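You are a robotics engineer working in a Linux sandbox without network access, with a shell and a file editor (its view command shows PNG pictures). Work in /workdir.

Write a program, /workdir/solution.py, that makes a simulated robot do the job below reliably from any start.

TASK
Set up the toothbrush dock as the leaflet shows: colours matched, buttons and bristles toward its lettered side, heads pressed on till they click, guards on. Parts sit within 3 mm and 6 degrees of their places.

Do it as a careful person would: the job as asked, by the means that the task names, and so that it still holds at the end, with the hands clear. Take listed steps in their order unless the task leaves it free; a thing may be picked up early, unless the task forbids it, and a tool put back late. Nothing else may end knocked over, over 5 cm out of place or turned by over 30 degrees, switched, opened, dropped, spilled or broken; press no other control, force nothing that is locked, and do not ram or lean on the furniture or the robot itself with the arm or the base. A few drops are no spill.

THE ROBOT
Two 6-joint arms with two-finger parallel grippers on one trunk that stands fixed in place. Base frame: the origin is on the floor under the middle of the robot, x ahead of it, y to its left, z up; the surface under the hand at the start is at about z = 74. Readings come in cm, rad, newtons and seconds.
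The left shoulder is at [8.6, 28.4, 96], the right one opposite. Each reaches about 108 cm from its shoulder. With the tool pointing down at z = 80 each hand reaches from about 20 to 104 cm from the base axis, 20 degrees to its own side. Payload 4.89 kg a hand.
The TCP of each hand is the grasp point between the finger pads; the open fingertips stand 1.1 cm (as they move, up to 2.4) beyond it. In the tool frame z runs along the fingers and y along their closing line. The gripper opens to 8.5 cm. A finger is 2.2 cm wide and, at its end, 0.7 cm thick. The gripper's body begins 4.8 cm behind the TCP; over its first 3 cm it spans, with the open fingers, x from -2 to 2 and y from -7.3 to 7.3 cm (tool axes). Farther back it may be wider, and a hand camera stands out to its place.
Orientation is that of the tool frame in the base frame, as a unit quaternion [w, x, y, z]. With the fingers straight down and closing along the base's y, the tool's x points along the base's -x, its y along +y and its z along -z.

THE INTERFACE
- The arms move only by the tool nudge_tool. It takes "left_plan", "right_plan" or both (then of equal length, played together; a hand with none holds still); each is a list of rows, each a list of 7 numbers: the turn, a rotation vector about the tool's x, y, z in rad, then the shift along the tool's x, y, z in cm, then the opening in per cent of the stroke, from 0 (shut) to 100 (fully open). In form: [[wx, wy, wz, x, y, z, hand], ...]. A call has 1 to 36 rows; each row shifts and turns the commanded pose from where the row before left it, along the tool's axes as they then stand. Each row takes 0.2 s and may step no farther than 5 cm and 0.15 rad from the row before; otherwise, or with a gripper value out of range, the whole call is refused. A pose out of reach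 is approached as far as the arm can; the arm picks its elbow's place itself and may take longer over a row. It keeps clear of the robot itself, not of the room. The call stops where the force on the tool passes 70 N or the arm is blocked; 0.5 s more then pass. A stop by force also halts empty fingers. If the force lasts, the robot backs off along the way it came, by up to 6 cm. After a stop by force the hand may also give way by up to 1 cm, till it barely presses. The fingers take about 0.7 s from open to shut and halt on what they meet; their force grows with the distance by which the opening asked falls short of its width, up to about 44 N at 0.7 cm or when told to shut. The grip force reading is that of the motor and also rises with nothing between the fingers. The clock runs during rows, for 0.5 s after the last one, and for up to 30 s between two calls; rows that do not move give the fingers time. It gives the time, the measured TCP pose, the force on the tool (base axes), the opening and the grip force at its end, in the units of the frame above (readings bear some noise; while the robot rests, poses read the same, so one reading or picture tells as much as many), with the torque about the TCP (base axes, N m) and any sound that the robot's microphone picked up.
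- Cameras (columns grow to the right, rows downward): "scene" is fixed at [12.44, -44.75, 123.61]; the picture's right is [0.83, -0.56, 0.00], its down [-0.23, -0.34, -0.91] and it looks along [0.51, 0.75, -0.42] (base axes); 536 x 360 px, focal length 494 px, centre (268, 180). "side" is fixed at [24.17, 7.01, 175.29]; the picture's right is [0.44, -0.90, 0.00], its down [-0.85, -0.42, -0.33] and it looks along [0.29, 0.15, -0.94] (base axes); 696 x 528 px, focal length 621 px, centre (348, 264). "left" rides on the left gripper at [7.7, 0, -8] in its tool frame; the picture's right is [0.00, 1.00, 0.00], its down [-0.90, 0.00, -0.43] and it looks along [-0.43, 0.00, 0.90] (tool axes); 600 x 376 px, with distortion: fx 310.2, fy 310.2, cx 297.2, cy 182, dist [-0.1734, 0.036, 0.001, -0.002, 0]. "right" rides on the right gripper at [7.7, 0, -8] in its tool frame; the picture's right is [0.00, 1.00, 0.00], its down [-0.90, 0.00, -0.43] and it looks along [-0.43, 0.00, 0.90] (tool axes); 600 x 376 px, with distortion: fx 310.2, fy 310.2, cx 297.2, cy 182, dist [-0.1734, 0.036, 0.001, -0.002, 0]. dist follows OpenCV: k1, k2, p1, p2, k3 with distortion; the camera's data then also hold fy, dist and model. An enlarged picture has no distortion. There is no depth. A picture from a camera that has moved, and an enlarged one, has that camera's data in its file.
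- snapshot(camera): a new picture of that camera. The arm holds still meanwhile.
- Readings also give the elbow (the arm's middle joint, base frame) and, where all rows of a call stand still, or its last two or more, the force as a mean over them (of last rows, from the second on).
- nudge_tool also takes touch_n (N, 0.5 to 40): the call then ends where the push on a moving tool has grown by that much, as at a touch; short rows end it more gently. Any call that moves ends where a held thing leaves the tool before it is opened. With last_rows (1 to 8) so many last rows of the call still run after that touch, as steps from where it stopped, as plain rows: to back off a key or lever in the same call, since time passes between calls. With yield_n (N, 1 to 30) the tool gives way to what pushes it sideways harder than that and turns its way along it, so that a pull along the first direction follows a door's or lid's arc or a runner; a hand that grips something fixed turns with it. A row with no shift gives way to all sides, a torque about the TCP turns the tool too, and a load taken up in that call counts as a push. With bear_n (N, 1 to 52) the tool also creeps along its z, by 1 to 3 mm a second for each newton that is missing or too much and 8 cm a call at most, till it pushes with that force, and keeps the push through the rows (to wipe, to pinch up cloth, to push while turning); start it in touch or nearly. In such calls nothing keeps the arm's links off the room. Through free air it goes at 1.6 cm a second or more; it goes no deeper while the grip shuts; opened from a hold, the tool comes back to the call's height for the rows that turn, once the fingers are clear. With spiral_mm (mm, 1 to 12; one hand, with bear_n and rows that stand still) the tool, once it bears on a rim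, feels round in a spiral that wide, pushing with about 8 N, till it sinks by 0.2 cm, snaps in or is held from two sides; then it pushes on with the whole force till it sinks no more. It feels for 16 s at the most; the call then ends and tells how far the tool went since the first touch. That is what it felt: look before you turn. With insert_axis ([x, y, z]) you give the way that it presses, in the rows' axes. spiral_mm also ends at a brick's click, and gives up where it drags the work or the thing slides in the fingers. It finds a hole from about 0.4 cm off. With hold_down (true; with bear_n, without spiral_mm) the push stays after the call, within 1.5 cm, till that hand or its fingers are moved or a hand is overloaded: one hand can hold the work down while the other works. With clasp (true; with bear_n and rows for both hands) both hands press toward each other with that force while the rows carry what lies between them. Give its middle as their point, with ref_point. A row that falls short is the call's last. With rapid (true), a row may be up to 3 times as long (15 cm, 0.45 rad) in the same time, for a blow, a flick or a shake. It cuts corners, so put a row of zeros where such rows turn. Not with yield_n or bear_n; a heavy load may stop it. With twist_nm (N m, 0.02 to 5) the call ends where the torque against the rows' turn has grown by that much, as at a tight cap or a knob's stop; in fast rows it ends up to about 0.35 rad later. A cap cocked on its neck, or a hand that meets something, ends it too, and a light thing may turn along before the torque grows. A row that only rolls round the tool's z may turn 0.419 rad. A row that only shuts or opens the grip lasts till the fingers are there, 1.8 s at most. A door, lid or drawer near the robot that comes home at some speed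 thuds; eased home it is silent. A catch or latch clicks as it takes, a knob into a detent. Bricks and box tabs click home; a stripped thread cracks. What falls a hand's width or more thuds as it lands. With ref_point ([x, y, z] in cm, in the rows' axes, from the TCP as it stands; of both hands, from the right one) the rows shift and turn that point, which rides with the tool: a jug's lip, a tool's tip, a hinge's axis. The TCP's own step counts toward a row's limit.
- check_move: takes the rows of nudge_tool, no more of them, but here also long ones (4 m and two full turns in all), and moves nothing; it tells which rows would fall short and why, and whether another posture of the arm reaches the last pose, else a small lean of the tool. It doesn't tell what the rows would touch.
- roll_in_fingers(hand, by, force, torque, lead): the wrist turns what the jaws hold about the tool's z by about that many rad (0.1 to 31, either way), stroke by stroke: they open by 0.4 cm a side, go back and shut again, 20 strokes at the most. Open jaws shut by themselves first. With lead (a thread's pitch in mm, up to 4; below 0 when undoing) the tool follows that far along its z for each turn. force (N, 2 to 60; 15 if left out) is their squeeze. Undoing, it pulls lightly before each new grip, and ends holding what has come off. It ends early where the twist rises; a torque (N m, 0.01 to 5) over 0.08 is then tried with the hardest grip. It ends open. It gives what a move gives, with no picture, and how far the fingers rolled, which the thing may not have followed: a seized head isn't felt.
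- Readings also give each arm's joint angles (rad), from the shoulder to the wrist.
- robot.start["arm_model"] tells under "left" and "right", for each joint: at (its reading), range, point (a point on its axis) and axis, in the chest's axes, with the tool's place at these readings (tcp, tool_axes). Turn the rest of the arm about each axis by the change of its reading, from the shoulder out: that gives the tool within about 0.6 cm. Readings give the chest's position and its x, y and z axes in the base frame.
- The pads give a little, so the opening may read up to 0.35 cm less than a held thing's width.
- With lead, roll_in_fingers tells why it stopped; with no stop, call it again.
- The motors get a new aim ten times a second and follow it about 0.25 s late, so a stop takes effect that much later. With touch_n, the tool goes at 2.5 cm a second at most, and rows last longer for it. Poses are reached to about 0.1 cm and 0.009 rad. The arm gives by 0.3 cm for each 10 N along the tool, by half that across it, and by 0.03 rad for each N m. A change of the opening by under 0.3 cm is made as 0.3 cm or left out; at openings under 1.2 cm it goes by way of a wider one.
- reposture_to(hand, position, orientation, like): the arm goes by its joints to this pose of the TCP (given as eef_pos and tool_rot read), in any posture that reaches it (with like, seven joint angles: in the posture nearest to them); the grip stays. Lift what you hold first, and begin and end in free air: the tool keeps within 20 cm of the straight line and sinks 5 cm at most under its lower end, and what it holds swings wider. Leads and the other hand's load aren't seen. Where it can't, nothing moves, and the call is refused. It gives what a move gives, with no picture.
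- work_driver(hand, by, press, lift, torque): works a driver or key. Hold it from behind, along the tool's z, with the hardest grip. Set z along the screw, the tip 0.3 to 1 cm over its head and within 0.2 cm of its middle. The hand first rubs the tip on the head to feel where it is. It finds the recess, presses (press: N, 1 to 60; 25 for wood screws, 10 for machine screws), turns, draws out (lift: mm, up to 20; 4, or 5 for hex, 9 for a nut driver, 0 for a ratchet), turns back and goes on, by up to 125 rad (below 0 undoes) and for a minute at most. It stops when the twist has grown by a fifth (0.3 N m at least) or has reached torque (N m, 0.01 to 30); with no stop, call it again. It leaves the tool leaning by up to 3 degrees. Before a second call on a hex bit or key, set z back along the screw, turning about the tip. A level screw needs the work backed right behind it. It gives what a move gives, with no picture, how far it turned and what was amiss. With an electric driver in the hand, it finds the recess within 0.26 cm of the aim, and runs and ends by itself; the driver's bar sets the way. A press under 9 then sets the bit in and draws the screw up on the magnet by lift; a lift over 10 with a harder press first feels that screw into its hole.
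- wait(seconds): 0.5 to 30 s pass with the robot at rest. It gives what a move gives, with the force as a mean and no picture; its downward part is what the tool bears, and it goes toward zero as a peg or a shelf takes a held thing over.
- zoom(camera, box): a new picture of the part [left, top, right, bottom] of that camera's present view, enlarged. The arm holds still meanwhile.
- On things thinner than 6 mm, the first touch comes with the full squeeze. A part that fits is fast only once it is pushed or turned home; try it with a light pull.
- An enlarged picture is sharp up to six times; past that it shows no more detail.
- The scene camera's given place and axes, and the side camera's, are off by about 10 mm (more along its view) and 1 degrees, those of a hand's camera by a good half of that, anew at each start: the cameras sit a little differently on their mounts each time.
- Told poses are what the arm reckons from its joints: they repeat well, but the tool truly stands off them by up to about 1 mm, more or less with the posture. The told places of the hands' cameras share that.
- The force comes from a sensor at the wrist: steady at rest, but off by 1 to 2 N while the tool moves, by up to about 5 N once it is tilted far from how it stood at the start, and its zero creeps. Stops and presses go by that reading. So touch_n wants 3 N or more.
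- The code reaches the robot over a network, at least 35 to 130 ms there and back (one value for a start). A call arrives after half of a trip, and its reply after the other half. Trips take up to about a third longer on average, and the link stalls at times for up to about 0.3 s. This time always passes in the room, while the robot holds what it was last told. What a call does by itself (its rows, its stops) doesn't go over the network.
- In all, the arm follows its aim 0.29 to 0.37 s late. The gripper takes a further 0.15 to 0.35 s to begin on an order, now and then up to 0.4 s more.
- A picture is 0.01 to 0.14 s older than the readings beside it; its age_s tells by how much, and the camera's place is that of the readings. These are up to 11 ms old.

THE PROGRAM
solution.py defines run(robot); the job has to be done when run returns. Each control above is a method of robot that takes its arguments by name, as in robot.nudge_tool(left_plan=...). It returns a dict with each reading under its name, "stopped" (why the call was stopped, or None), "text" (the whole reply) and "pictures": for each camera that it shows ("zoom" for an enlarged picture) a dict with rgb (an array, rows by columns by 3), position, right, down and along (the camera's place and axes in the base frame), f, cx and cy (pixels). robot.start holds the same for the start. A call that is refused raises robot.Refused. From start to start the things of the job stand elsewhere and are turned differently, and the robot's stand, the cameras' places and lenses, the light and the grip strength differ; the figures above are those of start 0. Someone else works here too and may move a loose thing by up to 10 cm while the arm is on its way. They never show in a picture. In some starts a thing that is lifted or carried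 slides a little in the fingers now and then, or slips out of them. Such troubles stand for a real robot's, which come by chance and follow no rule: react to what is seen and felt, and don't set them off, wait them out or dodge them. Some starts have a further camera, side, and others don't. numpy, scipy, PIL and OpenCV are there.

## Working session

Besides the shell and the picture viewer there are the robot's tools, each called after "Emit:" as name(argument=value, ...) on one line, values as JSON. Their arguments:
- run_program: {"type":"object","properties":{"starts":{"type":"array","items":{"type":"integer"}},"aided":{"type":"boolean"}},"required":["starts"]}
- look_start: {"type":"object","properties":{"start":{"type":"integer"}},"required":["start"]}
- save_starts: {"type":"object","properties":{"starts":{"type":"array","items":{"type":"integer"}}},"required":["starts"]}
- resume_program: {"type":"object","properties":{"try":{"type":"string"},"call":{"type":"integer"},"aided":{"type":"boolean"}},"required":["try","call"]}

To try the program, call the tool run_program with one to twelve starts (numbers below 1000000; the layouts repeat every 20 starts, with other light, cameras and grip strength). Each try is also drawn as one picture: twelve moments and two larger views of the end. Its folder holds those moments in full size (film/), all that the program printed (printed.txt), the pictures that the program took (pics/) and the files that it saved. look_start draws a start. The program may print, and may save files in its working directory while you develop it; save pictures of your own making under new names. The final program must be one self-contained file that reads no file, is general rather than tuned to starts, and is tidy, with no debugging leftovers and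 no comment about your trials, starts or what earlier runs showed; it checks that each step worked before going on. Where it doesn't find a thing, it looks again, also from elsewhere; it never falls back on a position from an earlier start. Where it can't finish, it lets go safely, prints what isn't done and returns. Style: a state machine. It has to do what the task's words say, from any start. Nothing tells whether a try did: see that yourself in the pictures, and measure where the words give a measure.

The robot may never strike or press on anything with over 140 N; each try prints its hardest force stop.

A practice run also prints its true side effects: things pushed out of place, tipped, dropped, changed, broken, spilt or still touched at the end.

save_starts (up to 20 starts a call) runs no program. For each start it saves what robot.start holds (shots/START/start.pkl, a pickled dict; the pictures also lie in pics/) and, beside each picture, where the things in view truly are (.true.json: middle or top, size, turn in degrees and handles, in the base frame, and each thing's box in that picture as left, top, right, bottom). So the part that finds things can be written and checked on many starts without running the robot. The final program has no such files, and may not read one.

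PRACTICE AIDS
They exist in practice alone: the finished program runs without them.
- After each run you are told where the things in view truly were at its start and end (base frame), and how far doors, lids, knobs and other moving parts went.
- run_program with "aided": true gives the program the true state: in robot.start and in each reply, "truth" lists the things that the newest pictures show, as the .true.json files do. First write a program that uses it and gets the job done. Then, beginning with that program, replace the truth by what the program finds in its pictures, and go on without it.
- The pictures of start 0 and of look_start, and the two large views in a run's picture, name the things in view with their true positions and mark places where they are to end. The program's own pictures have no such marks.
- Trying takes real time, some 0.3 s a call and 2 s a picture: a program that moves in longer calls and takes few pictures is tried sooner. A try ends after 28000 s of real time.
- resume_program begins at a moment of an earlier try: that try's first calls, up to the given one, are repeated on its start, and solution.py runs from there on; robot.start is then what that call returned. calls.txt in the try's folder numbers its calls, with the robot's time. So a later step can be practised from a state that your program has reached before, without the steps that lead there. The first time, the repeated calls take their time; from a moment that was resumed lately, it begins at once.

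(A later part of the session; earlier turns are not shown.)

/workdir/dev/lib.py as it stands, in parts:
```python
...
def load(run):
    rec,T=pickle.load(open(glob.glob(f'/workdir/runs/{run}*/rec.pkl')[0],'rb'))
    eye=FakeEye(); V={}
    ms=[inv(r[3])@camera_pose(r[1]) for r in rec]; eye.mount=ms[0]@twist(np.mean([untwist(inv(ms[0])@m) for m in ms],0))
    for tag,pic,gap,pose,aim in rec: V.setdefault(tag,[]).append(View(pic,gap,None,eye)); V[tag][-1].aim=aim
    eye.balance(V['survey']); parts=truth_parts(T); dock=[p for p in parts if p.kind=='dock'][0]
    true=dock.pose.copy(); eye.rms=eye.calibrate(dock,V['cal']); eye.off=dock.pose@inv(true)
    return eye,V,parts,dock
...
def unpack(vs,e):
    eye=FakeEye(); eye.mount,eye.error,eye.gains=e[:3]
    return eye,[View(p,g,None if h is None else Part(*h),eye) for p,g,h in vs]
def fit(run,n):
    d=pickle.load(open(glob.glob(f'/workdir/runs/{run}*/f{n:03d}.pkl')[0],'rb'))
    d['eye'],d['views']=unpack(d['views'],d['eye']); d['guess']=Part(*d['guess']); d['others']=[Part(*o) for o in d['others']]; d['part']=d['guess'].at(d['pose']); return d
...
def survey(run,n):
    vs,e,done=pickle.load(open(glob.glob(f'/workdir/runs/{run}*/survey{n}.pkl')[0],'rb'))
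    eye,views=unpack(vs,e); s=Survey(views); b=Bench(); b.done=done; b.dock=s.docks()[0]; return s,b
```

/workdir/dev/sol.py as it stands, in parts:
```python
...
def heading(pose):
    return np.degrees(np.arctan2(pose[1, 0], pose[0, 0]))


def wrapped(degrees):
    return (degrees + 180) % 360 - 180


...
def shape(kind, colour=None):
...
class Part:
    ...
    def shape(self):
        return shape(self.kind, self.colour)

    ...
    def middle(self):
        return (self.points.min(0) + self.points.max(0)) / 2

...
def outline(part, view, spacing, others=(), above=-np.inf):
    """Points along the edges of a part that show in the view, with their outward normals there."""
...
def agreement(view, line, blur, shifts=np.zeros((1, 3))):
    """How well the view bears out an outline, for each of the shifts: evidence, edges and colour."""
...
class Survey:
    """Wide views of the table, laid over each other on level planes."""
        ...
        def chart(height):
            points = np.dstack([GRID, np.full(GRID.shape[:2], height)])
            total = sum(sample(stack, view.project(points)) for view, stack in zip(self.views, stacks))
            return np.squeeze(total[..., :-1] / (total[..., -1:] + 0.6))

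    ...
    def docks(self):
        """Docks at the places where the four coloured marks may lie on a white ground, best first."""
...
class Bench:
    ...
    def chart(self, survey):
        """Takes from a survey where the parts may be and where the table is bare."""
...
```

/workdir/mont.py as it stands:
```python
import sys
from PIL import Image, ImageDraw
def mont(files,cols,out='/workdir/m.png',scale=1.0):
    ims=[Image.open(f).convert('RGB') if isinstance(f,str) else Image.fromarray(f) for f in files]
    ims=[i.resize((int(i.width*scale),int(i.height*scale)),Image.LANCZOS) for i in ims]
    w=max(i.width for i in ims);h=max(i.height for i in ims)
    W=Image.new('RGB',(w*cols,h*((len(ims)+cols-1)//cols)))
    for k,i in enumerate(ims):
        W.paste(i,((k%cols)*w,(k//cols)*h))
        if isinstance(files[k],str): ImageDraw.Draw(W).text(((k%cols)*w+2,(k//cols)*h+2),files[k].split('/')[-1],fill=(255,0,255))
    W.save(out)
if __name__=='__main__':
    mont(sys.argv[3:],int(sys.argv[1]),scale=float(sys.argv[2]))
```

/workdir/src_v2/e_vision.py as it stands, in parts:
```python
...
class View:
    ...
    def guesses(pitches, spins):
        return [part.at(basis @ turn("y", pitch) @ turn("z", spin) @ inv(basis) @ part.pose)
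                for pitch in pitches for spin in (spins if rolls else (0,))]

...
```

View /workdir/runs/020_start12/film.png

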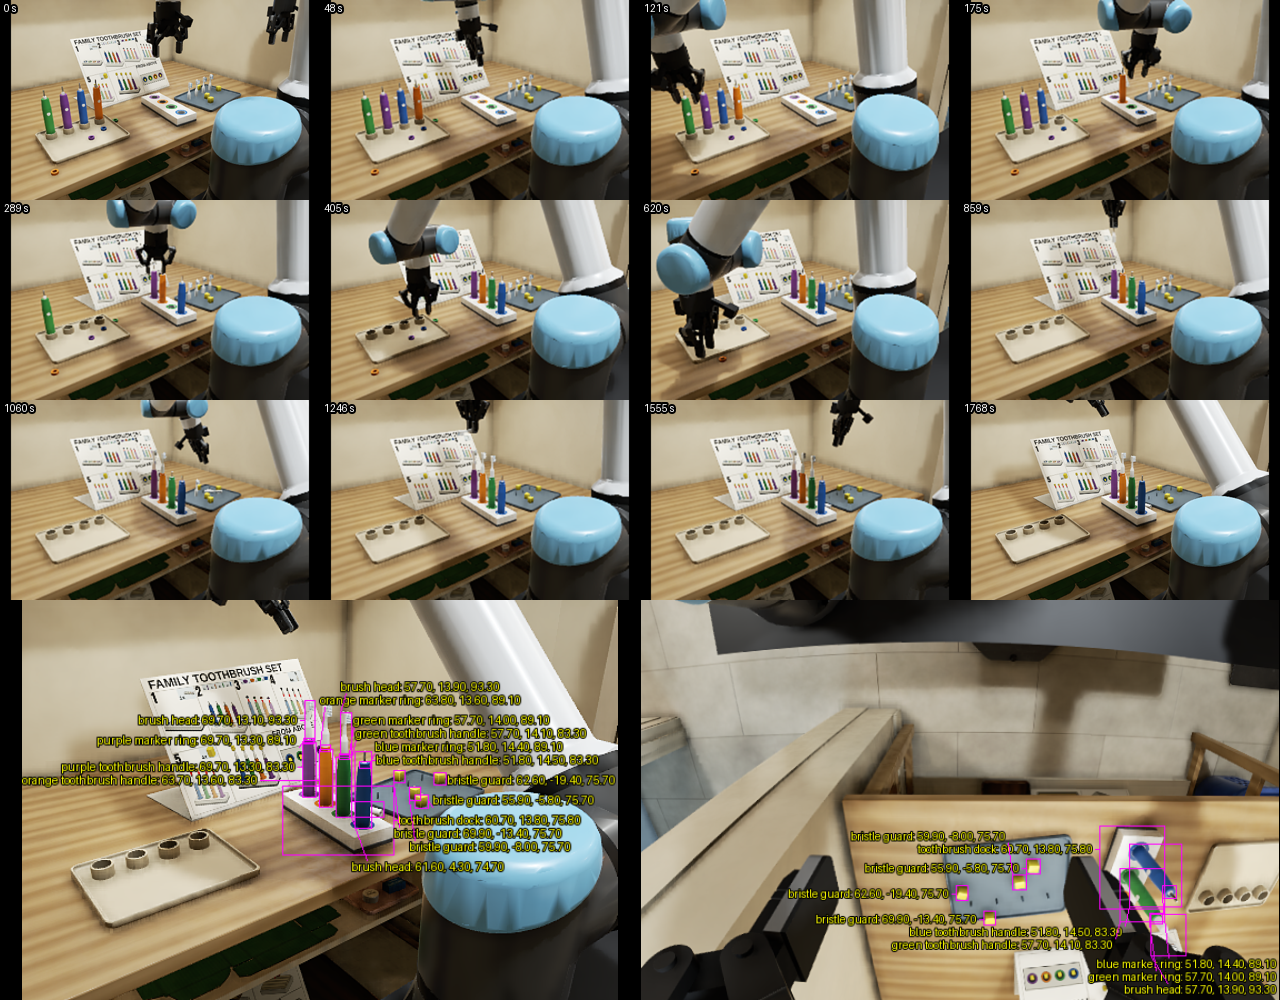

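```bash
cd /workdir && sed -n '118,165p' runs/020_start11/printed.txt | sed 's/  */ /g' | cut -c1-175; echo; sed -n '117,140p' runs/020_start9/printed.txt | sed 's/  */ /g' | cut -c1-175; cat dev/lib.py; cat dev/t5.py
```

```text
[193 t491 cpu42] take_stock
[193 t491 cpu42] choose
 blue handle cost 1.8 gap 4.2 tool [69.76 9.31 86.91] y-0.4 t0.0 rel [ 0. -0. 11.7]
[193 t491 cpu43] approach
 #41 approach blue handle [69.76 9.3 75.21] y44.6 t0.0 d[-0. -0.01 0. ] e0.82 ev91 | T[ 0.03 0.09 -0.04] y44 t0
[200 t507 cpu43] pick
 gap 2.26 held [ 0.03 0. -11.64] y45.0 t0.3
[206 t518 cpu43] carry
 to blue [69.73 9.35 75.22] y50.0 t0.0 cost 1.1
[207 t521 cpu43] insert
 #42 SLID blue handle [69.76 9.39 77.57] y49.8 t0.7 d[ 0.06 0.08 -1.79] e0.34 ev-6 BAD | T[-0.08 0.07 -1.29] y39 t0
 in tool [ 0.11 0.2 -13.42] y45.0 t0.9
 #43 SLID blue handle [69.45 9.33 77.6 ] y49.9 t1.9 d[-0.1 0.06 -1.77] e0.33 ev-12 BAD | T[0.07 0.09 3.69] y39 t0
 in tool [ -0.2 0.16 -13.38] y45.0 t1.6
 seated tool None
[211 t526 cpu46] carry
 to None [64. 66.96 74.02] y50.0 t0.0 cost 23.1
[214 t550 cpu46] put_down
 stop stopped in row 9 (left hand): the force on the tool changed by as much as w [64.0, 67.02, 88.7] [-0.2, -0.3, 0.5]
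[216 t554 cpu46] carry
 to None [58. 69.96 74.02] y50.0 t0.0 cost 23.5
[217 t558 cpu46] put_down
 stop stopped in row 8 (left hand): the force on the tool changed by as much as w [58.02, 69.96, 88.69] [0.3, 0.5, 0.5]
[219 t561 cpu46] carry
 to None [55. 3.96 74.02] y50.0 t0.0 cost 23.6
[222 t584 cpu46] put_down
 stop stopped in row 10 (left hand): the force on the tool changed by as much as [54.94, 3.95, 88.71] [-0.1, 1.2, 0.4]
[226 t592 cpu46] take_stock
 #44 recognise blue handle [54.92 3.89 73.98] y77.3 t0.0 d[ 0.01 -0.01 -0.03] e0.82 ev228 | T[-0.02 0.03 -0.01] y39 t0
 #45 recognise blue handle [54.91 3.89 73.99] y35.8 t0.0 d[ 0.06 -0.09 -0.03] e0.81 ev346 | T[-0.07 0.11 -0.02] y39 t0
 #46 recognise blue handle [54.91 3.89 73.99] y35.6 t0.0 d[ 0.06 -0.09 -0.03] e0.81 ev470 | T[-0.07 0.11 -0.02] y39 t0
[236 t624 cpu52] choose
 blue handle cost 1.0 gap 4.2 tool [54.91 3.89 85.69] y80.6 t0.0 rel [-0. -0. 11.7]
[236 t624 cpu53] approach
 #47 approach blue handle [54.94 3.85 73.99] y35.5 t0.0 d[ 0.03 -0.04 0. ] e0.81 ev96 | T[-0.1 0.15 -0.02] y39 t0
[241 t636 cpu53] pick
 gap 2.69 held [ -0.02 0. -11.62] y-45.3 t0.0
[247 t647 cpu53] carry
 to blue [69.73 9.35 75.22] y50.0 t0.0 cost 0.8
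[249 t658 cpu53] insert
 #48 held blue handle [69.79 9.13 79.41] y49.7 t0.2 d[-0.03 0.01 -0. ] e0.63 ev70 | T[-0.08 0.11 0.06] y53 t0
 in tool [ -0. 0.02 -11.62] y-45.3 t0.1
 #49 measure_seat dock [62.89 15.17 77.62] y50.0 t0.0 d[ 0.05 0.03 -0. ] e0.94 ev248 | T[-0.09 0.13 -0.02] y50 t0
 #50 held blue handle [69.72 9.32 79.42] y49.7 t0.2 d[-0.03 0.01 0. ] e0.62 ev67 | T[-0.01 0.13 0.05] y53 t0
 in tool [ -0.01 0.02 -11.62] y-45.3 t0.1
 #51 measure_seat dock [62.88 15.16 77.62] y49.9 t0.0 d[ 0.04 0.02 -0. ] e0.94 ev250 | T[-0.08 0.14 -0.02] y50 t0
 #52 held blue handle [69.75 9.45 79.41] y50.3 t0.3 d[-0.02 0.01 0. ] e0.62 ev65 | T[0.02 0.03 0.06] y54 t0
 in tool [ -0.02 0.01 -11.62] y-45.3 t0.1

 #41 measure_seat dock [67.37 19.15 77.6 ] y60.8 t0.0 d[-0. 0. -0.] e0.86 ev252 | T[-0.07 -0.15 0. ] y61 t0
 seated tool 86.90713607698311
 stop stopped in row 24 (left hand): the force on the tool changed by as much as [64.74, 20.47, 86.91] [-0.3, -0.4, 0.3]
[186 t452 cpu37] release
 #42 recognise orange handle [64.73 20.63 75.14] y54.1 t0.0 d[-0.03 -0. -0.06] e0.72 ev197 | T[-0.03 -0.19 0.03] y54 t0
 #43 recognise orange handle [64.73 20.63 75.15] y54.1 t0.0 d[-0.03 -0. -0.05] e0.74 ev312 | T[-0.03 -0.19 0.02] y54 t0
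[195 t477 cpu41] measure_dock
 #44 dock_at dock [67.4 19.13 77.6 ] y60.8 t0.0 d[ 0.02 -0.01 -0. ] e0.69 ev477 | T[-0.1 -0.13 0. ] y61 t0
 #45 dock_at dock [67.39 19.13 77.6 ] y60.8 t0.0 d[ 0.02 -0.01 -0. ] e0.69 ev477 | T[-0.09 -0.13 0. ] y61 t0
measure_dock: the dock is not where it was
[200 t491 cpu41] recover
[200 t491 cpu41] survey
[217 t512 cpu42] find_dock
 #46 dock_at dock [67.38 19.14 77.6 ] y60.7 t0.0 d[ 0.01 -0.01 -0. ] e0.75 ev562 | T[-0.08 -0.14 0. ] y61 t0
[221 t519 cpu46] check
 #47 recognise orange handle [64.74 20.61 75.14] y54.1 t0.0 d[-0.03 -0.02 -0.06] e0.71 ev192 | T[-0.04 -0.16 0.03] y54 t0
 #48 recognise orange handle [64.73 20.61 75.14] y54.0 t0.0 d[-0.04 -0.02 -0.06] e0.72 ev307 | T[-0.03 -0.17 0.03] y54 t0
[228 t547 cpu49] take_stock
 #49 recognise blue handle [75.26 14.71 75.16] y54.3 t0.0 d[-0.01 0.02 0.01] e0.77 ev225 | T[-0.06 -0.17 0.01] y54 t0
 #50 recognise blue handle [75.28 14.72 75.16] y54.3 t0.0 d[0. 0.03 0.01] e0.77 ev351 | T[-0.08 -0.17 0.01] y54 t0
[235 t569 cpu52] choose
 blue handle cost 1.8 gap 4.2 tool [75.28 14.72 86.86] y9.3 t0.0 rel [-0. 0. 11.7]
[235 t569 cpu53] approach
 #51 approach blue handle [75.24 14.63 75.16] y54.3 t0.0 d[-0.04 -0.08 0. ] e0.78 ev88 | T[-0.04 -0.09 0.01] y54 t0
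import sys,glob,pickle,time
sys.path[:0]=['/workdir','/workdir/dev']
from mont import mont
exec(''.join(open(f).read() for f in sorted(glob.glob('/workdir/src/[a-z]_*.py'))))
_src=open('/workdir/dev/collect.py').read(); exec(_src[:_src.index('def run')])
np.set_printoptions(precision=3,suppress=True,linewidth=200)
class FakeEye(Eye):
    def __init__(s): s.error=np.eye(4); s.gains=np.full(3,1/255,'f4')
def load(run):
    rec,T=pickle.load(open(glob.glob(f'/workdir/runs/{run}*/rec.pkl')[0],'rb'))
    eye=FakeEye(); V={}
    ms=[inv(r[3])@camera_pose(r[1]) for r in rec]; eye.mount=ms[0]@twist(np.mean([untwist(inv(ms[0])@m) for m in ms],0))
    for tag,pic,gap,pose,aim in rec: V.setdefault(tag,[]).append(View(pic,gap,None,eye)); V[tag][-1].aim=aim
    eye.balance(V['survey']); parts=truth_parts(T); dock=[p for p in parts if p.kind=='dock'][0]
    true=dock.pose.copy(); eye.rms=eye.calibrate(dock,V['cal']); eye.off=dock.pose@inv(true)
    return eye,V,parts,dock
def draw(view,parts,text='',**kw):
    im=np.clip(view.raw*view.eye.gains*230,0,255).astype('u1').copy()
    for p in parts:
        l=outline(p,view,.1,**kw)
        for u in view.project(l.points): cv2.circle(im,(int(u[0]*8),int(u[1]*8)),8,(255,0,0) if p.colour!='orange' else (0,0,255),-1,cv2.LINE_AA,3)
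    cv2.putText(im,text,(4,18),0,.6,(255,0,255),2); return im
def unpack(vs,e):
    eye=FakeEye(); eye.mount,eye.error,eye.gains=e[:3]
    return eye,[View(p,g,None if h is None else Part(*h),eye) for p,g,h in vs]
def fit(run,n):
    d=pickle.load(open(glob.glob(f'/workdir/runs/{run}*/f{n:03d}.pkl')[0],'rb'))
    d['eye'],d['views']=unpack(d['views'],d['eye']); d['guess']=Part(*d['guess']); d['others']=[Part(*o) for o in d['others']]; d['part']=d['guess'].at(d['pose']); return d
def pstr(P): return f"{P[:3,3]} y{heading(P):.1f} t{np.degrees(np.arccos(np.clip(P[2,2],-1,1))):.1f}"
def survey(run,n):
    vs,e,done=pickle.load(open(glob.glob(f'/workdir/runs/{run}*/survey{n}.pkl')[0],'rb'))
    eye,views=unpack(vs,e); s=Survey(views); b=Bench(); b.done=done; b.dock=s.docks()[0]; return s,b
exec(open('/workdir/dev/lib.py').read())
import json
def layout(s):
    th={}
    for f in glob.glob(f'/workdir/shots/{s}/pics/*.true.json'):
        for t in json.load(open(f))['things']: th[(t['name'],tuple(t['centre']))]=t
    parts=truth_parts(th.values())
    heads=sorted([p for p in parts if p.kind=='head'],key=lambda p:-p.pose[1,3])
    parts.append(heads[-1].at(frame(heads[-1].pose[:3,3]-heads[-2].pose[:3,3])@heads[-1].pose)); parts[-1].tilt=0
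    return parts
drop=sys.argv[1]=='drop'
for s in map(int,sys.argv[2:]) if len(sys.argv)>2 else range(20):
    rng=np.random.default_rng(s); parts=layout(s); b=Bench(); b.dock=[p for p in parts if p.kind=='dock'][0]; D=b.dock.pose[:3,3]; b.cabinet=D[0]+21; at=shift(63,-5,108)@turn('z',180)@DOWN
    b.leaflet=np.array([(D[0]+22+.4*z,D[1]+y,74+z,2) for y in range(-18,19,3) for z in np.arange(1,28,2.5)])
    free=(GRID[...,0]>D[0]-12)&(GRID[...,0]<D[0]+21)&(GRID[...,1]>D[1]-50)&(GRID[...,1]<D[1]+60)
    for k in ('handle','head'):
        c=np.mean([p.middle for p in parts if p.kind==k],0)-(6,0,0); free&=~(abs(GRID-c[:2])<(10,12)).all(2)
    b.bare=cv2.distanceTransform(free.astype('u1'),cv2.DIST_L2,5)*CELL
    b.roughness=lambda p:(lambda q:np.zeros(len(q)))
    for p in parts:
        if p.kind!='dock': b.guess(p)
    out=[];t=time.time()
    for kind in STEPS:
        mine=[p for p in parts if p.kind==kind]
        for p in mine:
            if p.tilt: p.pose=shift(*p.centre)@turn('z',heading(p.pose))@turn('yx'[s%2],90)@shift(z=-1.17); p.pose[2,3]+=74.6-p.floor
            b.add(p,[])
        b.guesses[kind,None]=[]
        if drop:
            p=mine[rng.integers(4)]; del b.loose[p]; B=b.space(p).balls; o=p.middle
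            while True:
                att=turn('z',rng.uniform(0,360))@turn('y',rng.choice([90,90,180]) if kind=='guard' else 90)@turn('z',90*rng.integers(4))
                q=p.at(att); at=o[:2]+rng.uniform(0,1)*(D-o)[:2]+rng.normal(0,5,2); q=p.at(frame([*at-q.middle[:2],74-q.floor])@att); Q=balls_of(kind,q.pose)
                if (norm(Q[:,None,:3]-B[:,:3],axis=2)-Q[:,3:]-B[:,3]).min()>0 and at[0]>D[0]-13: break
            b.loose[q]=[]
        for i in range(8):
            if not b.loose: break
            g=b.best_grasp()
            if not g: q=list(b.loose)[0]; out.append(f'NONE{kind}{placed(inv(b.dock.pose),q.middle).round()}{len(grasps(q,b.space(q),b.roughness(q),[]))}'); break
            safe=74+(25 if kind in ('head','guard') else 18.5); up=shift(z=g.rise)@g.tool
            st,room=route(shift(55,15,106)@turn('z',180)@DOWN,up,g.gap,b.space(g.part),safe+2.4,None)
            if room<0: out.append(f'[to{room:.1f}]')
            held=g.part.at(inv(g.tool)@g.part.pose); del b.loose[g.part]
            goal=b.best_goal(b.socket_goals(g.part),held,g.gap) or b.best_goal(b.rest_goals(g.part),held,g.gap); lean=np.degrees(np.arcsin(-g.tool[2,0]))
            if g.cost>3 or abs(lean)>1: out.append(f"{kind[:2]}{g.cost:.0f}"+(f"/L{lean:.0f}" if abs(lean)>1 else '')+('' if goal.socket else '>up' if goal.part.upright else '>lie'))
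            st,room=route(up,shift(z=HOVER)@goal.part.pose@inv(held.pose),g.gap-1.5,b.space(),safe+max(2.4,g.tool[2,3]-g.part.floor),balls_of(kind,held.pose))
            if room<0 or len(st)>1 and (norm(st[0][:2,3]-up[:2,3])>.1 or norm(st[1][:2,3]-st[2][:2,3])>.1): out.append(f'[{kind[:2]} carry{room:.1f} z{st[0][2,3]:.0f} in{norm(st[0][:2,3]-up[:2,3]):.0f},{norm(st[-2][:2,3]-st[-1][:2,3]):.0f}]')
            if goal.socket: b.settle((kind,goal.socket))
            else: b.loose[goal.part.at(shift(z=74-goal.part.floor)@goal.part.pose)]=[]
        if b.loose: out.append('FAIL'); b.loose={}; b.done|={(kind,c) for c in COLOURS}
    print(s,' '.join(out),round(time.time()-t),flush=True)
```

```bash
cd /workdir && cat > dev/stats.py <<'E'
import glob,re,sys,collections,numpy as np
S=collections.defaultdict(list); Y=collections.defaultdict(list)
for r in sorted(glob.glob('/workdir/runs/0*')):
    if int(r.split('/')[-1][:3])<int(sys.argv[1]): continue
    for l in open(r+'/printed.txt'):
        m=re.match(r'\s+#(\d+) (\w+) (?:\w+ )*?(handle|ring|head|guard|dock) \[(.*?)\] y(\S+) t(\S+) d\[(.*?)\] e(\S+) ev(\S+)( BAD)? \| T\[(.*?)\] y(\S+) t(\S+)',l)
        if not m: continue
        n,tag,kind,pos,y,t,d,e,ev,bad,T,ty,tt=m.groups(); T=np.array(T.split(),float); e=float(e)
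        ok=np.linalg.norm(T)<.55
        S[tag,kind].append((e,ok,r.split('/')[-1].replace('_start','/')+'#'+n,float(ev),float(t)))
        if ok and kind!='ring' and float(t)<5 and tag=='recognise': 
            dy=(float(y)-float(ty)+90)%180-90 if kind=='guard' else (float(y)-float(ty)+180)%360-180
            Y[kind,float(pos.split()[2])>74.9].append(dy)
for k in sorted(S):
    if k[0] in('SLID',): continue
    a=sorted(x for x in S[k] if x[1]); b=sorted((x for x in S[k] if not x[1] and x[0]>.35 and not(k[1]=='head' and x[4]<5)),reverse=True)
    print(k,len(a),'true low:',[f"{x[0]:.2f} {x[2]}" for x in a[:3]],'| other high:',[f"{x[0]:.2f} {x[2]}" for x in b[:4]] if k[0] in ('recognise','dock_at','approach') else '')
for k,v in Y.items(): v=np.array(v); print(k,len(v),np.percentile(abs(v),[50,75,90,97]).round(1),np.median(v))
E
python3 dev/stats.py 15
```

```text
('approach', 'guard') 41 true low: ['0.78 018/13#126', '0.80 018/13#128', '0.82 018/13#131'] | other high: []
('approach', 'handle') 71 true low: ['0.65 018/4#50', '0.66 018/17#21', '0.66 019/1#24'] | other high: ['0.71 019/1#30', '0.55 019/2#37']
('approach', 'head') 36 true low: ['0.62 018/4#99', '0.64 018/13#77', '0.66 018/13#72'] | other high: ['0.52 020/12#110']
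('approach', 'ring') 81 true low: ['0.31 018/17#82', '0.32 018/17#61', '0.32 018/17#70'] | other high: []
('dock_at', 'dock') 62 true low: ['0.69 020/9#44', '0.69 020/9#45', '0.71 019/2#16'] | other high: []
('held', 'guard') 73 true low: ['0.52 020/8#122', '0.53 020/11#148', '0.53 020/9#128'] | other high: 
('held', 'handle') 136 true low: ['0.56 018/5#10', '0.57 018/5#6', '0.57 018/5#8'] | other high: 
('held', 'head') 70 true low: ['0.51 020/8#93', '0.54 020/8#81', '0.54 020/8#83'] | other high: 
('held', 'ring') 86 true low: ['0.76 018/17#46', '0.76 019/6#47', '0.76 020/11#81'] | other high: 
('measure_dock', 'dock') 30 true low: ['0.78 018/5#30', '0.80 018/4#113', '0.87 018/13#89'] | other high: 
('measure_seat', 'dock') 160 true low: ['0.82 020/9#53', '0.86 020/11#37', '0.86 020/9#41'] | other high: 
('measure_seat', 'handle') 86 true low: ['0.68 020/8#59', '0.69 020/8#55', '0.69 020/8#57'] | other high: 
('measure_seat', 'head') 58 true low: ['0.55 020/8#107', '0.56 020/8#101', '0.56 020/8#103'] | other high: 
('recognise', 'guard') 87 true low: ['0.66 018/13#117', '0.66 018/13#129', '0.68 019/2#154'] | other high: []
('recognise', 'handle') 178 true low: ['0.47 019/2#24', '0.49 018/5#22', '0.51 018/5#21'] | other high: ['0.63 019/1#18', '0.44 019/3#73', '0.43 019/3#192', '0.43 019/3#167']
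('recognise', 'head') 47 true low: ['0.48 018/13#70', '0.54 019/1#87', '0.54 020/8#74'] | other high: ['0.73 019/6#106', '0.72 019/6#134', '0.72 019/6#133', '0.72 019/6#130']
('recognise', 'ring') 146 true low: ['0.62 018/17#51', '0.66 018/13#53', '0.68 018/4#65'] | other high: []
('review', 'guard') 36 true low: ['0.70 018/4#166', '0.71 020/10#130', '0.72 020/7#108'] | other high: 
('review', 'handle') 36 true low: ['0.82 019/2#188', '0.82 020/7#113', '0.82 020/7#117'] | other high: 
('review', 'head') 27 true low: ['0.43 018/4#165', '0.44 019/1#146', '0.57 020/11#163'] | other high: 
('review', 'ring') 36 true low: ['0.44 019/1#157', '0.45 020/7#118', '0.47 019/2#189'] | other high: 
('handle', False) 79 [ 0.8  1.2  3.2 41. ] 0.7999999999999545
('handle', True) 86 [0.6 0.8 1.3 1.8] 0.3500000000000085
('head', False) 39 [0.3 0.6 0.9 1.6] -0.10000000000002274
('guard', False) 43 [0.3 0.4 0.6 0.8] -0.19999999999998863
('guard', True) 39 [0.4 0.7 1.  1.2] -0.20000000000000284
```

```bash
cd /workdir && grep -E 'handle|gap [0-9.]+ held| to ' runs/020_start9/printed.txt | head -52 | sed 's/  */ /g' | cut -c1-150 | grep -E 'orange|blue|gap [0-9.]+ held'; echo; grep -E 'blue handle|gap [0-9.]+ held' runs/020_start11/printed.txt | head -16 | sed 's/  */ /g' | cut -c1-150
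```

```text
 #1 recognise blue handle [72.84 44.84 74.58] y-179.1 t0.0 d[0.76 0.34 0.29] e0.78 ev254 | T[ 0. -0.14 -0.01] y-180 t0
 #3 recognise orange handle [72.85 39.26 74.6 ] y-179.0 t0.0 d[0.77 0.26 0.31] e0.79 ev235 | T[-0.01 -0.16 -0.03] y-180 t0
 gap 2.69 held [ -0.01 0. -11.64] y-45.2 t0.2
 gap 2.69 held [ -0.05 -0. -11.68] y-45.3 t0.1
 gap 2.69 held [ 0.01 0. -11.72] y-45.2 t0.0
 blue handle cost 1.6 gap 4.2 tool [72.93 44.93 86.28] y-134.1 t5.0 rel [-0.9 -0. 11.66]
 #25 approach blue handle [72.85 44.87 74.58] y-179.1 t0.0 d[0.01 0.02 0. ] e0.72 ev68 | T[-0. -0.17 -0.01] y-180 t0
 gap 2.69 held [ -0.98 0. -11.59] y-45.1 t4.9
 to blue [75.25 14.81 75.2 ] y60.8 t0.0 cost 0.8
 #26 held blue handle [75.2 14.9 79.31] y61.0 t0.3 d[ 0.05 0.05 -0.03] e0.66 ev60 | T[-0.04 -0.17 0.06] y55 t0
 #28 held blue handle [75.16 14.76 79.45] y60.5 t0.4 d[ 0.05 0.05 -0.03] e0.64 ev55 | T[-0.1 -0.12 0.03] y54 t0
 #30 held blue handle [75.24 14.7 79.36] y61.0 t0.3 d[ 0.05 0.03 -0.03] e0.66 ev58 | T[-0.04 -0.1 0.11] y55 t0
 #32 recognise blue handle [75.27 14.69 75.14] y54.5 t0.0 d[ 0.02 -0.14 -0.06] e0.79 ev232 | T[-0.07 -0.14 0.03] y54 t0
 #33 recognise blue handle [75.27 14.69 75.14] y54.7 t0.0 d[ 0.02 -0.14 -0.06] e0.80 ev358 | T[-0.07 -0.14 0.03] y54 t0
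 #35 recognise blue handle [75.26 14.69 75.15] y54.3 t0.0 d[ 0.03 -0.08 -0.04] e0.79 ev231 | T[-0.06 -0.15 0.02] y54 t0
 #36 recognise blue handle [75.28 14.69 75.15] y54.5 t0.0 d[ 0.05 -0.08 -0.05] e0.79 ev356 | T[-0.08 -0.15 0.02] y54 t0
 orange handle cost 0.9 gap 4.2 tool [72.85 39.26 86.3 ] y-134.0 t0.0 rel [ 0. -0. 11.7]
 #37 approach orange handle [72.85 39.25 74.6 ] y-179.0 t0.0 d[-0.01 -0.02 0. ] e0.67 ev56 | T[-0. -0.15 -0.03] y-180 t0
 gap 2.69 held [ 0.02 0. -11.66] y-45.0 t0.0
 to orange [64.76 20.62 75.2 ] y60.7 t0.0 cost 0.8
 #38 held orange handle [64.65 20.81 79.24] y60.8 t0.2 d[ 0.05 0.05 -0.05] e0.65 ev58 | T[-0.07 -0.2 0.03] y54 t0
 #40 held orange handle [64.74 20.63 79.39] y60.9 t0.2 d[ 0.05 0.05 -0.05] e0.67 ev64 | T[-0.06 -0.22 0.08] y54 t0
 #42 recognise orange handle [64.73 20.63 75.14] y54.1 t0.0 d[-0.03 -0. -0.06] e0.72 ev197 | T[-0.03 -0.19 0.03] y54 t0
 #43 recognise orange handle [64.73 20.63 75.15] y54.1 t0.0 d[-0.03 -0. -0.05] e0.74 ev312 | T[-0.03 -0.19 0.02] y54 t0
 #47 recognise orange handle [64.74 20.61 75.14] y54.1 t0.0 d[-0.03 -0.02 -0.06] e0.71 ev192 | T[-0.04 -0.16 0.03] y54 t0
 #48 recognise orange handle [64.73 20.61 75.14] y54.0 t0.0 d[-0.04 -0.02 -0.06] e0.72 ev307 | T[-0.03 -0.17 0.03] y54 t0
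 #49 recognise blue handle [75.26 14.71 75.16] y54.3 t0.0 d[-0.01 0.02 0.01] e0.77 ev225 | T[-0.06 -0.17 0.01] y54 t0
 #50 recognise blue handle [75.28 14.72 75.16] y54.3 t0.0 d[0. 0.03 0.01] e0.77 ev351 | T[-0.08 -0.17 0.01] y54 t0
 blue handle cost 1.8 gap 4.2 tool [75.28 14.72 86.86] y9.3 t0.0 rel [-0. 0. 11.7]
 #51 approach blue handle [75.24 14.63 75.16] y54.3 t0.0 d[-0.04 -0.08 0. ] e0.78 ev88 | T[-0.04 -0.09 0.01] y54 t0
 gap 2.69 held [ -0.01 -0. -11.72] y45.0 t0.0

 #1 recognise blue handle [72.81 39.6 74.59] y-179.8 t0.0 d[0.48 0.35 0.27] e0.79 ev242 | T[ 0.03 0.1 -0.02] y-180 t0
 gap 2.69 held [ -0.02 -0. -11.69] y-45.0 t0.0
 gap 2.69 held [ -0.04 -0. -11.66] y-45.3 t0.0
 gap 2.69 held [ 0.13 0. -11.71] y-45.2 t0.1
 blue handle cost 1.6 gap 4.2 tool [72.89 39.69 86.28] y-134.8 t5.0 rel [-0.9 0. 11.66]
 #25 approach blue handle [72.83 39.63 74.59] y-179.8 t0.0 d[0.02 0.03 0. ] e0.77 ev82 | T[ 0.02 0.07 -0.02] y-180 t0
 gap 2.69 held [ -0.85 -0. -11.58] y-45.3 t4.8
 #26 held blue handle [69.63 9.31 79.42] y49.8 t0.3 d[-0.04 0.03 -0.02] e0.65 ev72 | T[ 0. 0.04 -0.05] y45 t0
 #28 held blue handle [69.8 9.37 79.38] y50.2 t0.3 d[-0.03 0.03 -0.02] e0.64 ev70 | T[ 0.03 0.07 -0.01] y45 t0
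 #30 recognise blue handle [69.76 9.35 75.21] y44.8 t0.0 d[ 0.05 -0.04 -0. ] e0.78 ev229 | T[ 0.03 0.04 -0.04] y44 t0
 #31 recognise blue handle [69.76 9.35 75.21] y44.3 t0.0 d[ 0.06 -0.05 -0. ] e0.77 ev350 | T[ 0.02 0.05 -0.04] y44 t0
 #33 recognise blue handle [69.77 9.31 75.2 ] y44.7 t0.0 d[ 0.05 -0.07 -0.01] e0.77 ev227 | T[ 0.02 0.08 -0.03] y44 t0
 #34 recognise blue handle [69.76 9.31 75.21] y44.6 t0.0 d[ 0.05 -0.07 -0.01] e0.77 ev352 | T[ 0.02 0.07 -0.04] y44 t0
 gap 2.69 held [ -0.07 -0. -11.67] y-44.7 t0.0
 blue handle cost 1.8 gap 4.2 tool [69.76 9.31 86.91] y-0.4 t0.0 rel [ 0. -0. 11.7]
 #41 approach blue handle [69.76 9.3 75.21] y44.6 t0.0 d[-0. -0.01 0. ] e0.82 ev91 | T[ 0.03 0.09 -0.04] y44 t0
```

```bash
cd /workdir && grep -h -E '(measure_dock|dock_at|find_dock) dock' runs/01[5-9]*/printed.txt runs/020*/printed.txt | awk '{for(i=1;i<=NF;i++) if($i ~ /^e-?[0-9]/) e=substr($i,2); if(e<0.72) print}' | sed 's/  */ /g' | cut -c1-140 | head -20; cat dev/f.sh; python3 - <<'E'
import cv2,numpy as np
ims=[cv2.imread(f) for f in ['runs/020_start12/f109.jpg','runs/018_start13/f070.jpg','runs/019_start1/f087.jpg','runs/020_start8/f074.jpg','runs/020_start9/f044.jpg','runs/020_start12/f105.jpg']]
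ims=[cv2.resize(i[:,:1072] if i.shape[1]>1300 else i,(800,250)) for i in ims]
cv2.imwrite('m.png',np.vstack([np.hstack(ims[i:i+2]) for i in (0,2,4)]))
E
```

```text
 #91 measure_dock dock [60.35 31.83 77.56] y51.1 t0.0 d[0.6 0.08 0. ] e0.48 c0.85 ev227 | T[-0.35 -0.33 0.04] y48 t0
 #126 measure_dock dock [60.39 31.95 77.56] y51.8 t0.0 d[0.64 0.2 0. ] e0.49 c0.85 ev198 | T[-0.39 -0.45 0.04] y48 t0
 #135 measure_dock dock [60.4 31.96 77.56] y51.8 t0.0 d[0.65 0.21 0. ] e0.50 c0.85 ev201 | T[-0.4 -0.46 0.04] y48 t0
 #144 measure_dock dock [60.38 31.86 77.56] y51.2 t0.0 d[ 0.38 -0.14 -0. ] e0.51 c0.88 ev218 | T[-0.38 -0.36 0.04] y48 t0
 #71 measure_dock dock [69.41 8.79 77.64] y-56.6 t0.0 d[-0.34 0.29 0. ] e0.46 c0.75 ev177 | T[-0.11 0.01 -0.04] y-53 t0
 #84 measure_dock dock [72.28 9.56 77.52] y-46.0 t0.0 d[ 0.28 -1.19 -0. ] e0.05 ev-104 BAD | T[-2.98 -0.76 0.08] y-53 t0
 #87 measure_dock dock [72.34 9.43 77.52] y-47.9 t0.0 d[ 0.34 -1.32 0. ] e0.03 ev-92 BAD | T[-3.04 -0.63 0.08] y-53 t0
 #90 measure_dock dock [72.55 9.61 77.52] y-48.0 t0.0 d[ 0.55 -1.14 -0. ] e0.06 ev-98 BAD | T[-3.25 -0.81 0.08] y-53 t0
 #16 dock_at dock [68.13 19.62 77.59] y48.2 t0.0 d[ 0.02 0.01 -0. ] e0.71 ev556 | T[-0.13 -0.02 0.01] y48 t0
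 #44 dock_at dock [67.4 19.13 77.6 ] y60.8 t0.0 d[ 0.02 -0.01 -0. ] e0.69 ev477 | T[-0.1 -0.13 0. ] y61 t0
 #45 dock_at dock [67.39 19.13 77.6 ] y60.8 t0.0 d[ 0.02 -0.01 -0. ] e0.69 ev477 | T[-0.09 -0.13 0. ] y61 t0
#!/bin/bash
# f.sh RUN COLS SCALE n n n
r=$(ls -d /workdir/runs/$1*|head -1); c=$2; s=$3; shift 3; python3 /workdir/mont.py $c $s $(for n in "$@"; do printf "$r/f%03d.jpg " $n; done)
```

View /workdir/m.png

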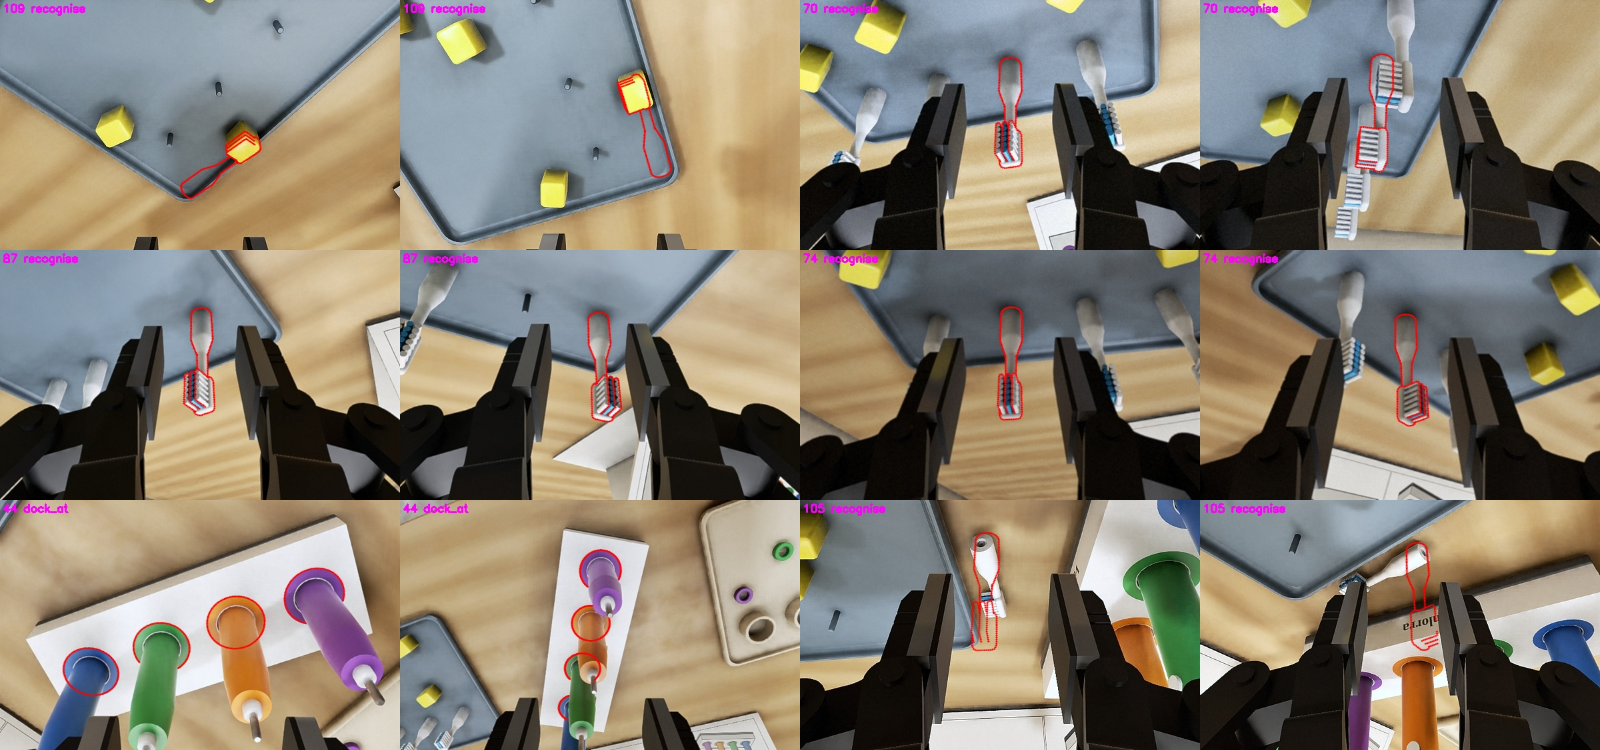

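```bash
cd /workdir && cat > dev/t16.py <<'E'
exec(open('/workdir/dev/lib.py').read())
import re,collections
S=collections.defaultdict(list)
for r in sorted(glob.glob('/workdir/runs/019*')+glob.glob('/workdir/runs/020*')):
    name=r.split('/')[-1]
    for l in open(r+'/printed.txt'):
        m=re.match(r'\s+#(\d+) recognise (?:\w+ )*?(handle|ring|head|guard) .* e(\S+) ev(\S+)( BAD)? \| T\[(.*?)\]',l)
        if not m or float(m[3])<.38: continue
        d=fit(name,int(m[1])); p=d['part']
        if p.kind!='head' and not p.lying: continue
        c=np.mean([agreement(v,outline(p,v,.1,d['others']),.03)[2,0] for v in d['views']])
        S[p.kind,bool(p.lying)].append((float(m[3]),round(c,2),round(norm(np.array(m[6].split(),float)),1),name[1:].replace('_start','/')+'#'+m[1]))
for k,v in S.items(): print(k,len(v)); print('  ',' '.join(f"{e:.2f},c{c:.2f},T{t}({n})" for e,c,t,n in sorted(v)[:12])); print('   lowc',sorted(x[1] for x in v)[:8])
E
python3 dev/t16.py; cat > /tmp/x.py <<'E'
exec(open('/workdir/dev/lib.py').read())
for n in (10,11,12):
    s,b=survey('020_start12',n); b.chart(s); print(n,[(round(float(c),2),p.middle[:2].round(1).tolist(),'L' if p.lying else 'U') for c,p in b.guesses['head',None]])
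E
python3 /tmp/x.py
```

```text
('handle', True) 27
   0.38,c0.55,T2.3(19/3#168) 0.38,c0.58,T2.8(19/3#100) 0.38,c0.64,T1.3(19/3#194) 0.39,c0.50,T2.3(19/3#16) 0.39,c0.51,T2.3(19/3#153) 0.39,c0.60,T2.8(19/3#140) 0.39,c0.60,T2.9(19/3#179) 0.39,c0.77,T1.3(19/3#178) 0.40,c0.77,T1.3(19/3#139) 0.41,c0.52,T2.8(19/3#49) 0.41,c0.79,T1.3(19/3#99) 0.42,c0.52,T2.3(19/3#113)
   lowc [np.float64(0.5), np.float64(0.51), np.float64(0.51), np.float64(0.51), np.float64(0.52), np.float64(0.52), np.float64(0.53), np.float64(0.55)]
('head', False) 44
   0.54,c0.95,T0.1(20/8#74) 0.54,c0.99,T0.1(19/1#87) 0.55,c0.89,T0.1(19/2#112) 0.55,c0.92,T0.1(19/2#118) 0.55,c0.95,T0.1(20/7#64) 0.55,c0.97,T0.1(20/8#72) 0.56,c0.92,T0.1(20/10#65) 0.56,c0.95,T0.1(20/9#89) 0.56,c0.98,T0.1(20/11#104) 0.57,c0.78,T5.4(19/2#110) 0.57,c0.88,T5.3(20/8#71) 0.57,c0.90,T0.1(19/6#83)
   lowc [np.float64(0.78), np.float64(0.82), np.float64(0.88), np.float64(0.89), np.float64(0.89), np.float64(0.9), np.float64(0.9), np.float64(0.9)]
('head', True) 30
   0.39,c0.51,T22.3(20/12#112) 0.50,c0.36,T22.3(20/12#109) 0.61,c0.89,T0.1(20/12#117) 0.64,c0.92,T0.1(20/12#120) 0.67,c0.89,T31.6(19/6#127) 0.67,c0.89,T31.6(19/6#128) 0.68,c0.89,T31.6(19/6#110) 0.68,c0.89,T31.6(19/6#119) 0.68,c0.90,T31.6(19/6#109) 0.69,c0.91,T31.6(19/6#118) 0.70,c0.91,T31.6(19/6#125) 0.70,c0.92,T31.6(19/6#107)
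   lowc [np.float64(0.36), np.float64(0.51), np.float64(0.89), np.float64(0.89), np.float64(0.89), np.float64(0.89), np.float64(0.89), np.float64(0.9)]Traceback (most recent call last):
  File "/tmp/x.py", line 3, in <module>
    s,b=survey('020_start12',n); b.chart(s); print(n,[(round(float(c),2),p.middle[:2].round(1).tolist(),'L' if p.lying else 'U') for c,p in b.guesses['head',None]])
        ~~~~~~^^^^^^^^^^^^^^^^^
  File "<string>", line 31, in survey
IndexError: list index out of range
```

```bash
cd /workdir && cat > dev/t17.py <<'E'
exec(open('/workdir/dev/lib.py').read())
import re
def raw(run,n):
    vs,e,done=pickle.load(open(f'{run}/survey{n}.pkl','rb')); eye,views=unpack(vs,e); return Survey(views),done
for r in sorted(glob.glob('/workdir/runs/019*')+glob.glob('/workdir/runs/020*')):
    st=pickle.load(open(sorted(glob.glob(r+'/s0*.pkl'))[-1],'rb')); D=st['dock'][2]; out=[]
    ns=sorted(int(re.search(r'survey(\d+)',f)[1]) for f in glob.glob(r+'/survey*.pkl'))
    for n in [n for n in ns if n>1][:(6 if 'start12' not in r else 13)]:
        s,done=raw(r,n); sc=[]; bp=best_poses
        def best_poses(c,p,l,a):
            for x in bp(c,p,0.001,a): sc.append(x[0]); yield x
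        ds=s.docks(); best_poses=bp
        out.append(f"{n}/{len(done)}:"+','.join(f"{c:.2f}{'*' if norm((d.pose-D)[:2,3])<1.3 and abs(wrapped(heading(d.pose)-heading(D)))<9 else ''}" for c,d in zip(sc,ds)))
    print(r.split('/')[-1],' '.join(out),flush=True)
E
python3 dev/t17.py
```

```text
019_start1 2/0:0.57*,0.08 3/4:0.58*,0.08 4/9:0.65*,0.10 5/12:0.57*,0.05
019_start2 2/0:0.47*,0.03 3/3:0.53*,0.07 4/4:0.45*,0.03 5/4:0.45*,0.03 6/8:0.45*,0.07 7/12:0.45*,0.03
019_start3 2/0:0.72*,0.15 3/3:0.52*,0.15 4/3:0.62*,0.14 5/3:0.64*,0.13 6/3:0.52*,0.15 7/3:0.62*,0.14
019_start6 2/0:0.56*,0.08 3/5:0.54*,0.09 4/4:0.58*,0.06 5/11:0.48*,0.05 6/11:0.53*,0.07 7/11:0.58*,0.06
020_start10 2/14:0.35*,0.10
020_start11 2/4:0.31,0.03 3/7:0.46*,0.06
020_start12 2/4:0.40*,0.12 3/5:0.49*,0.10 4/10:0.50*,0.15 5/11:0.45*,0.15 6/11:0.47*,0.14 7/11:0.52*,0.17 8/11:0.44*,0.15 9/11:0.47*,0.15 11/11:0.42*,0.14 12/11:0.50*,0.12 13/11:0.50*,0.19 14/11:0.39*,0.14
020_start7 
020_start8 2/5:0.30*,0.13
020_start9 2/2:0.31*,0.07
```

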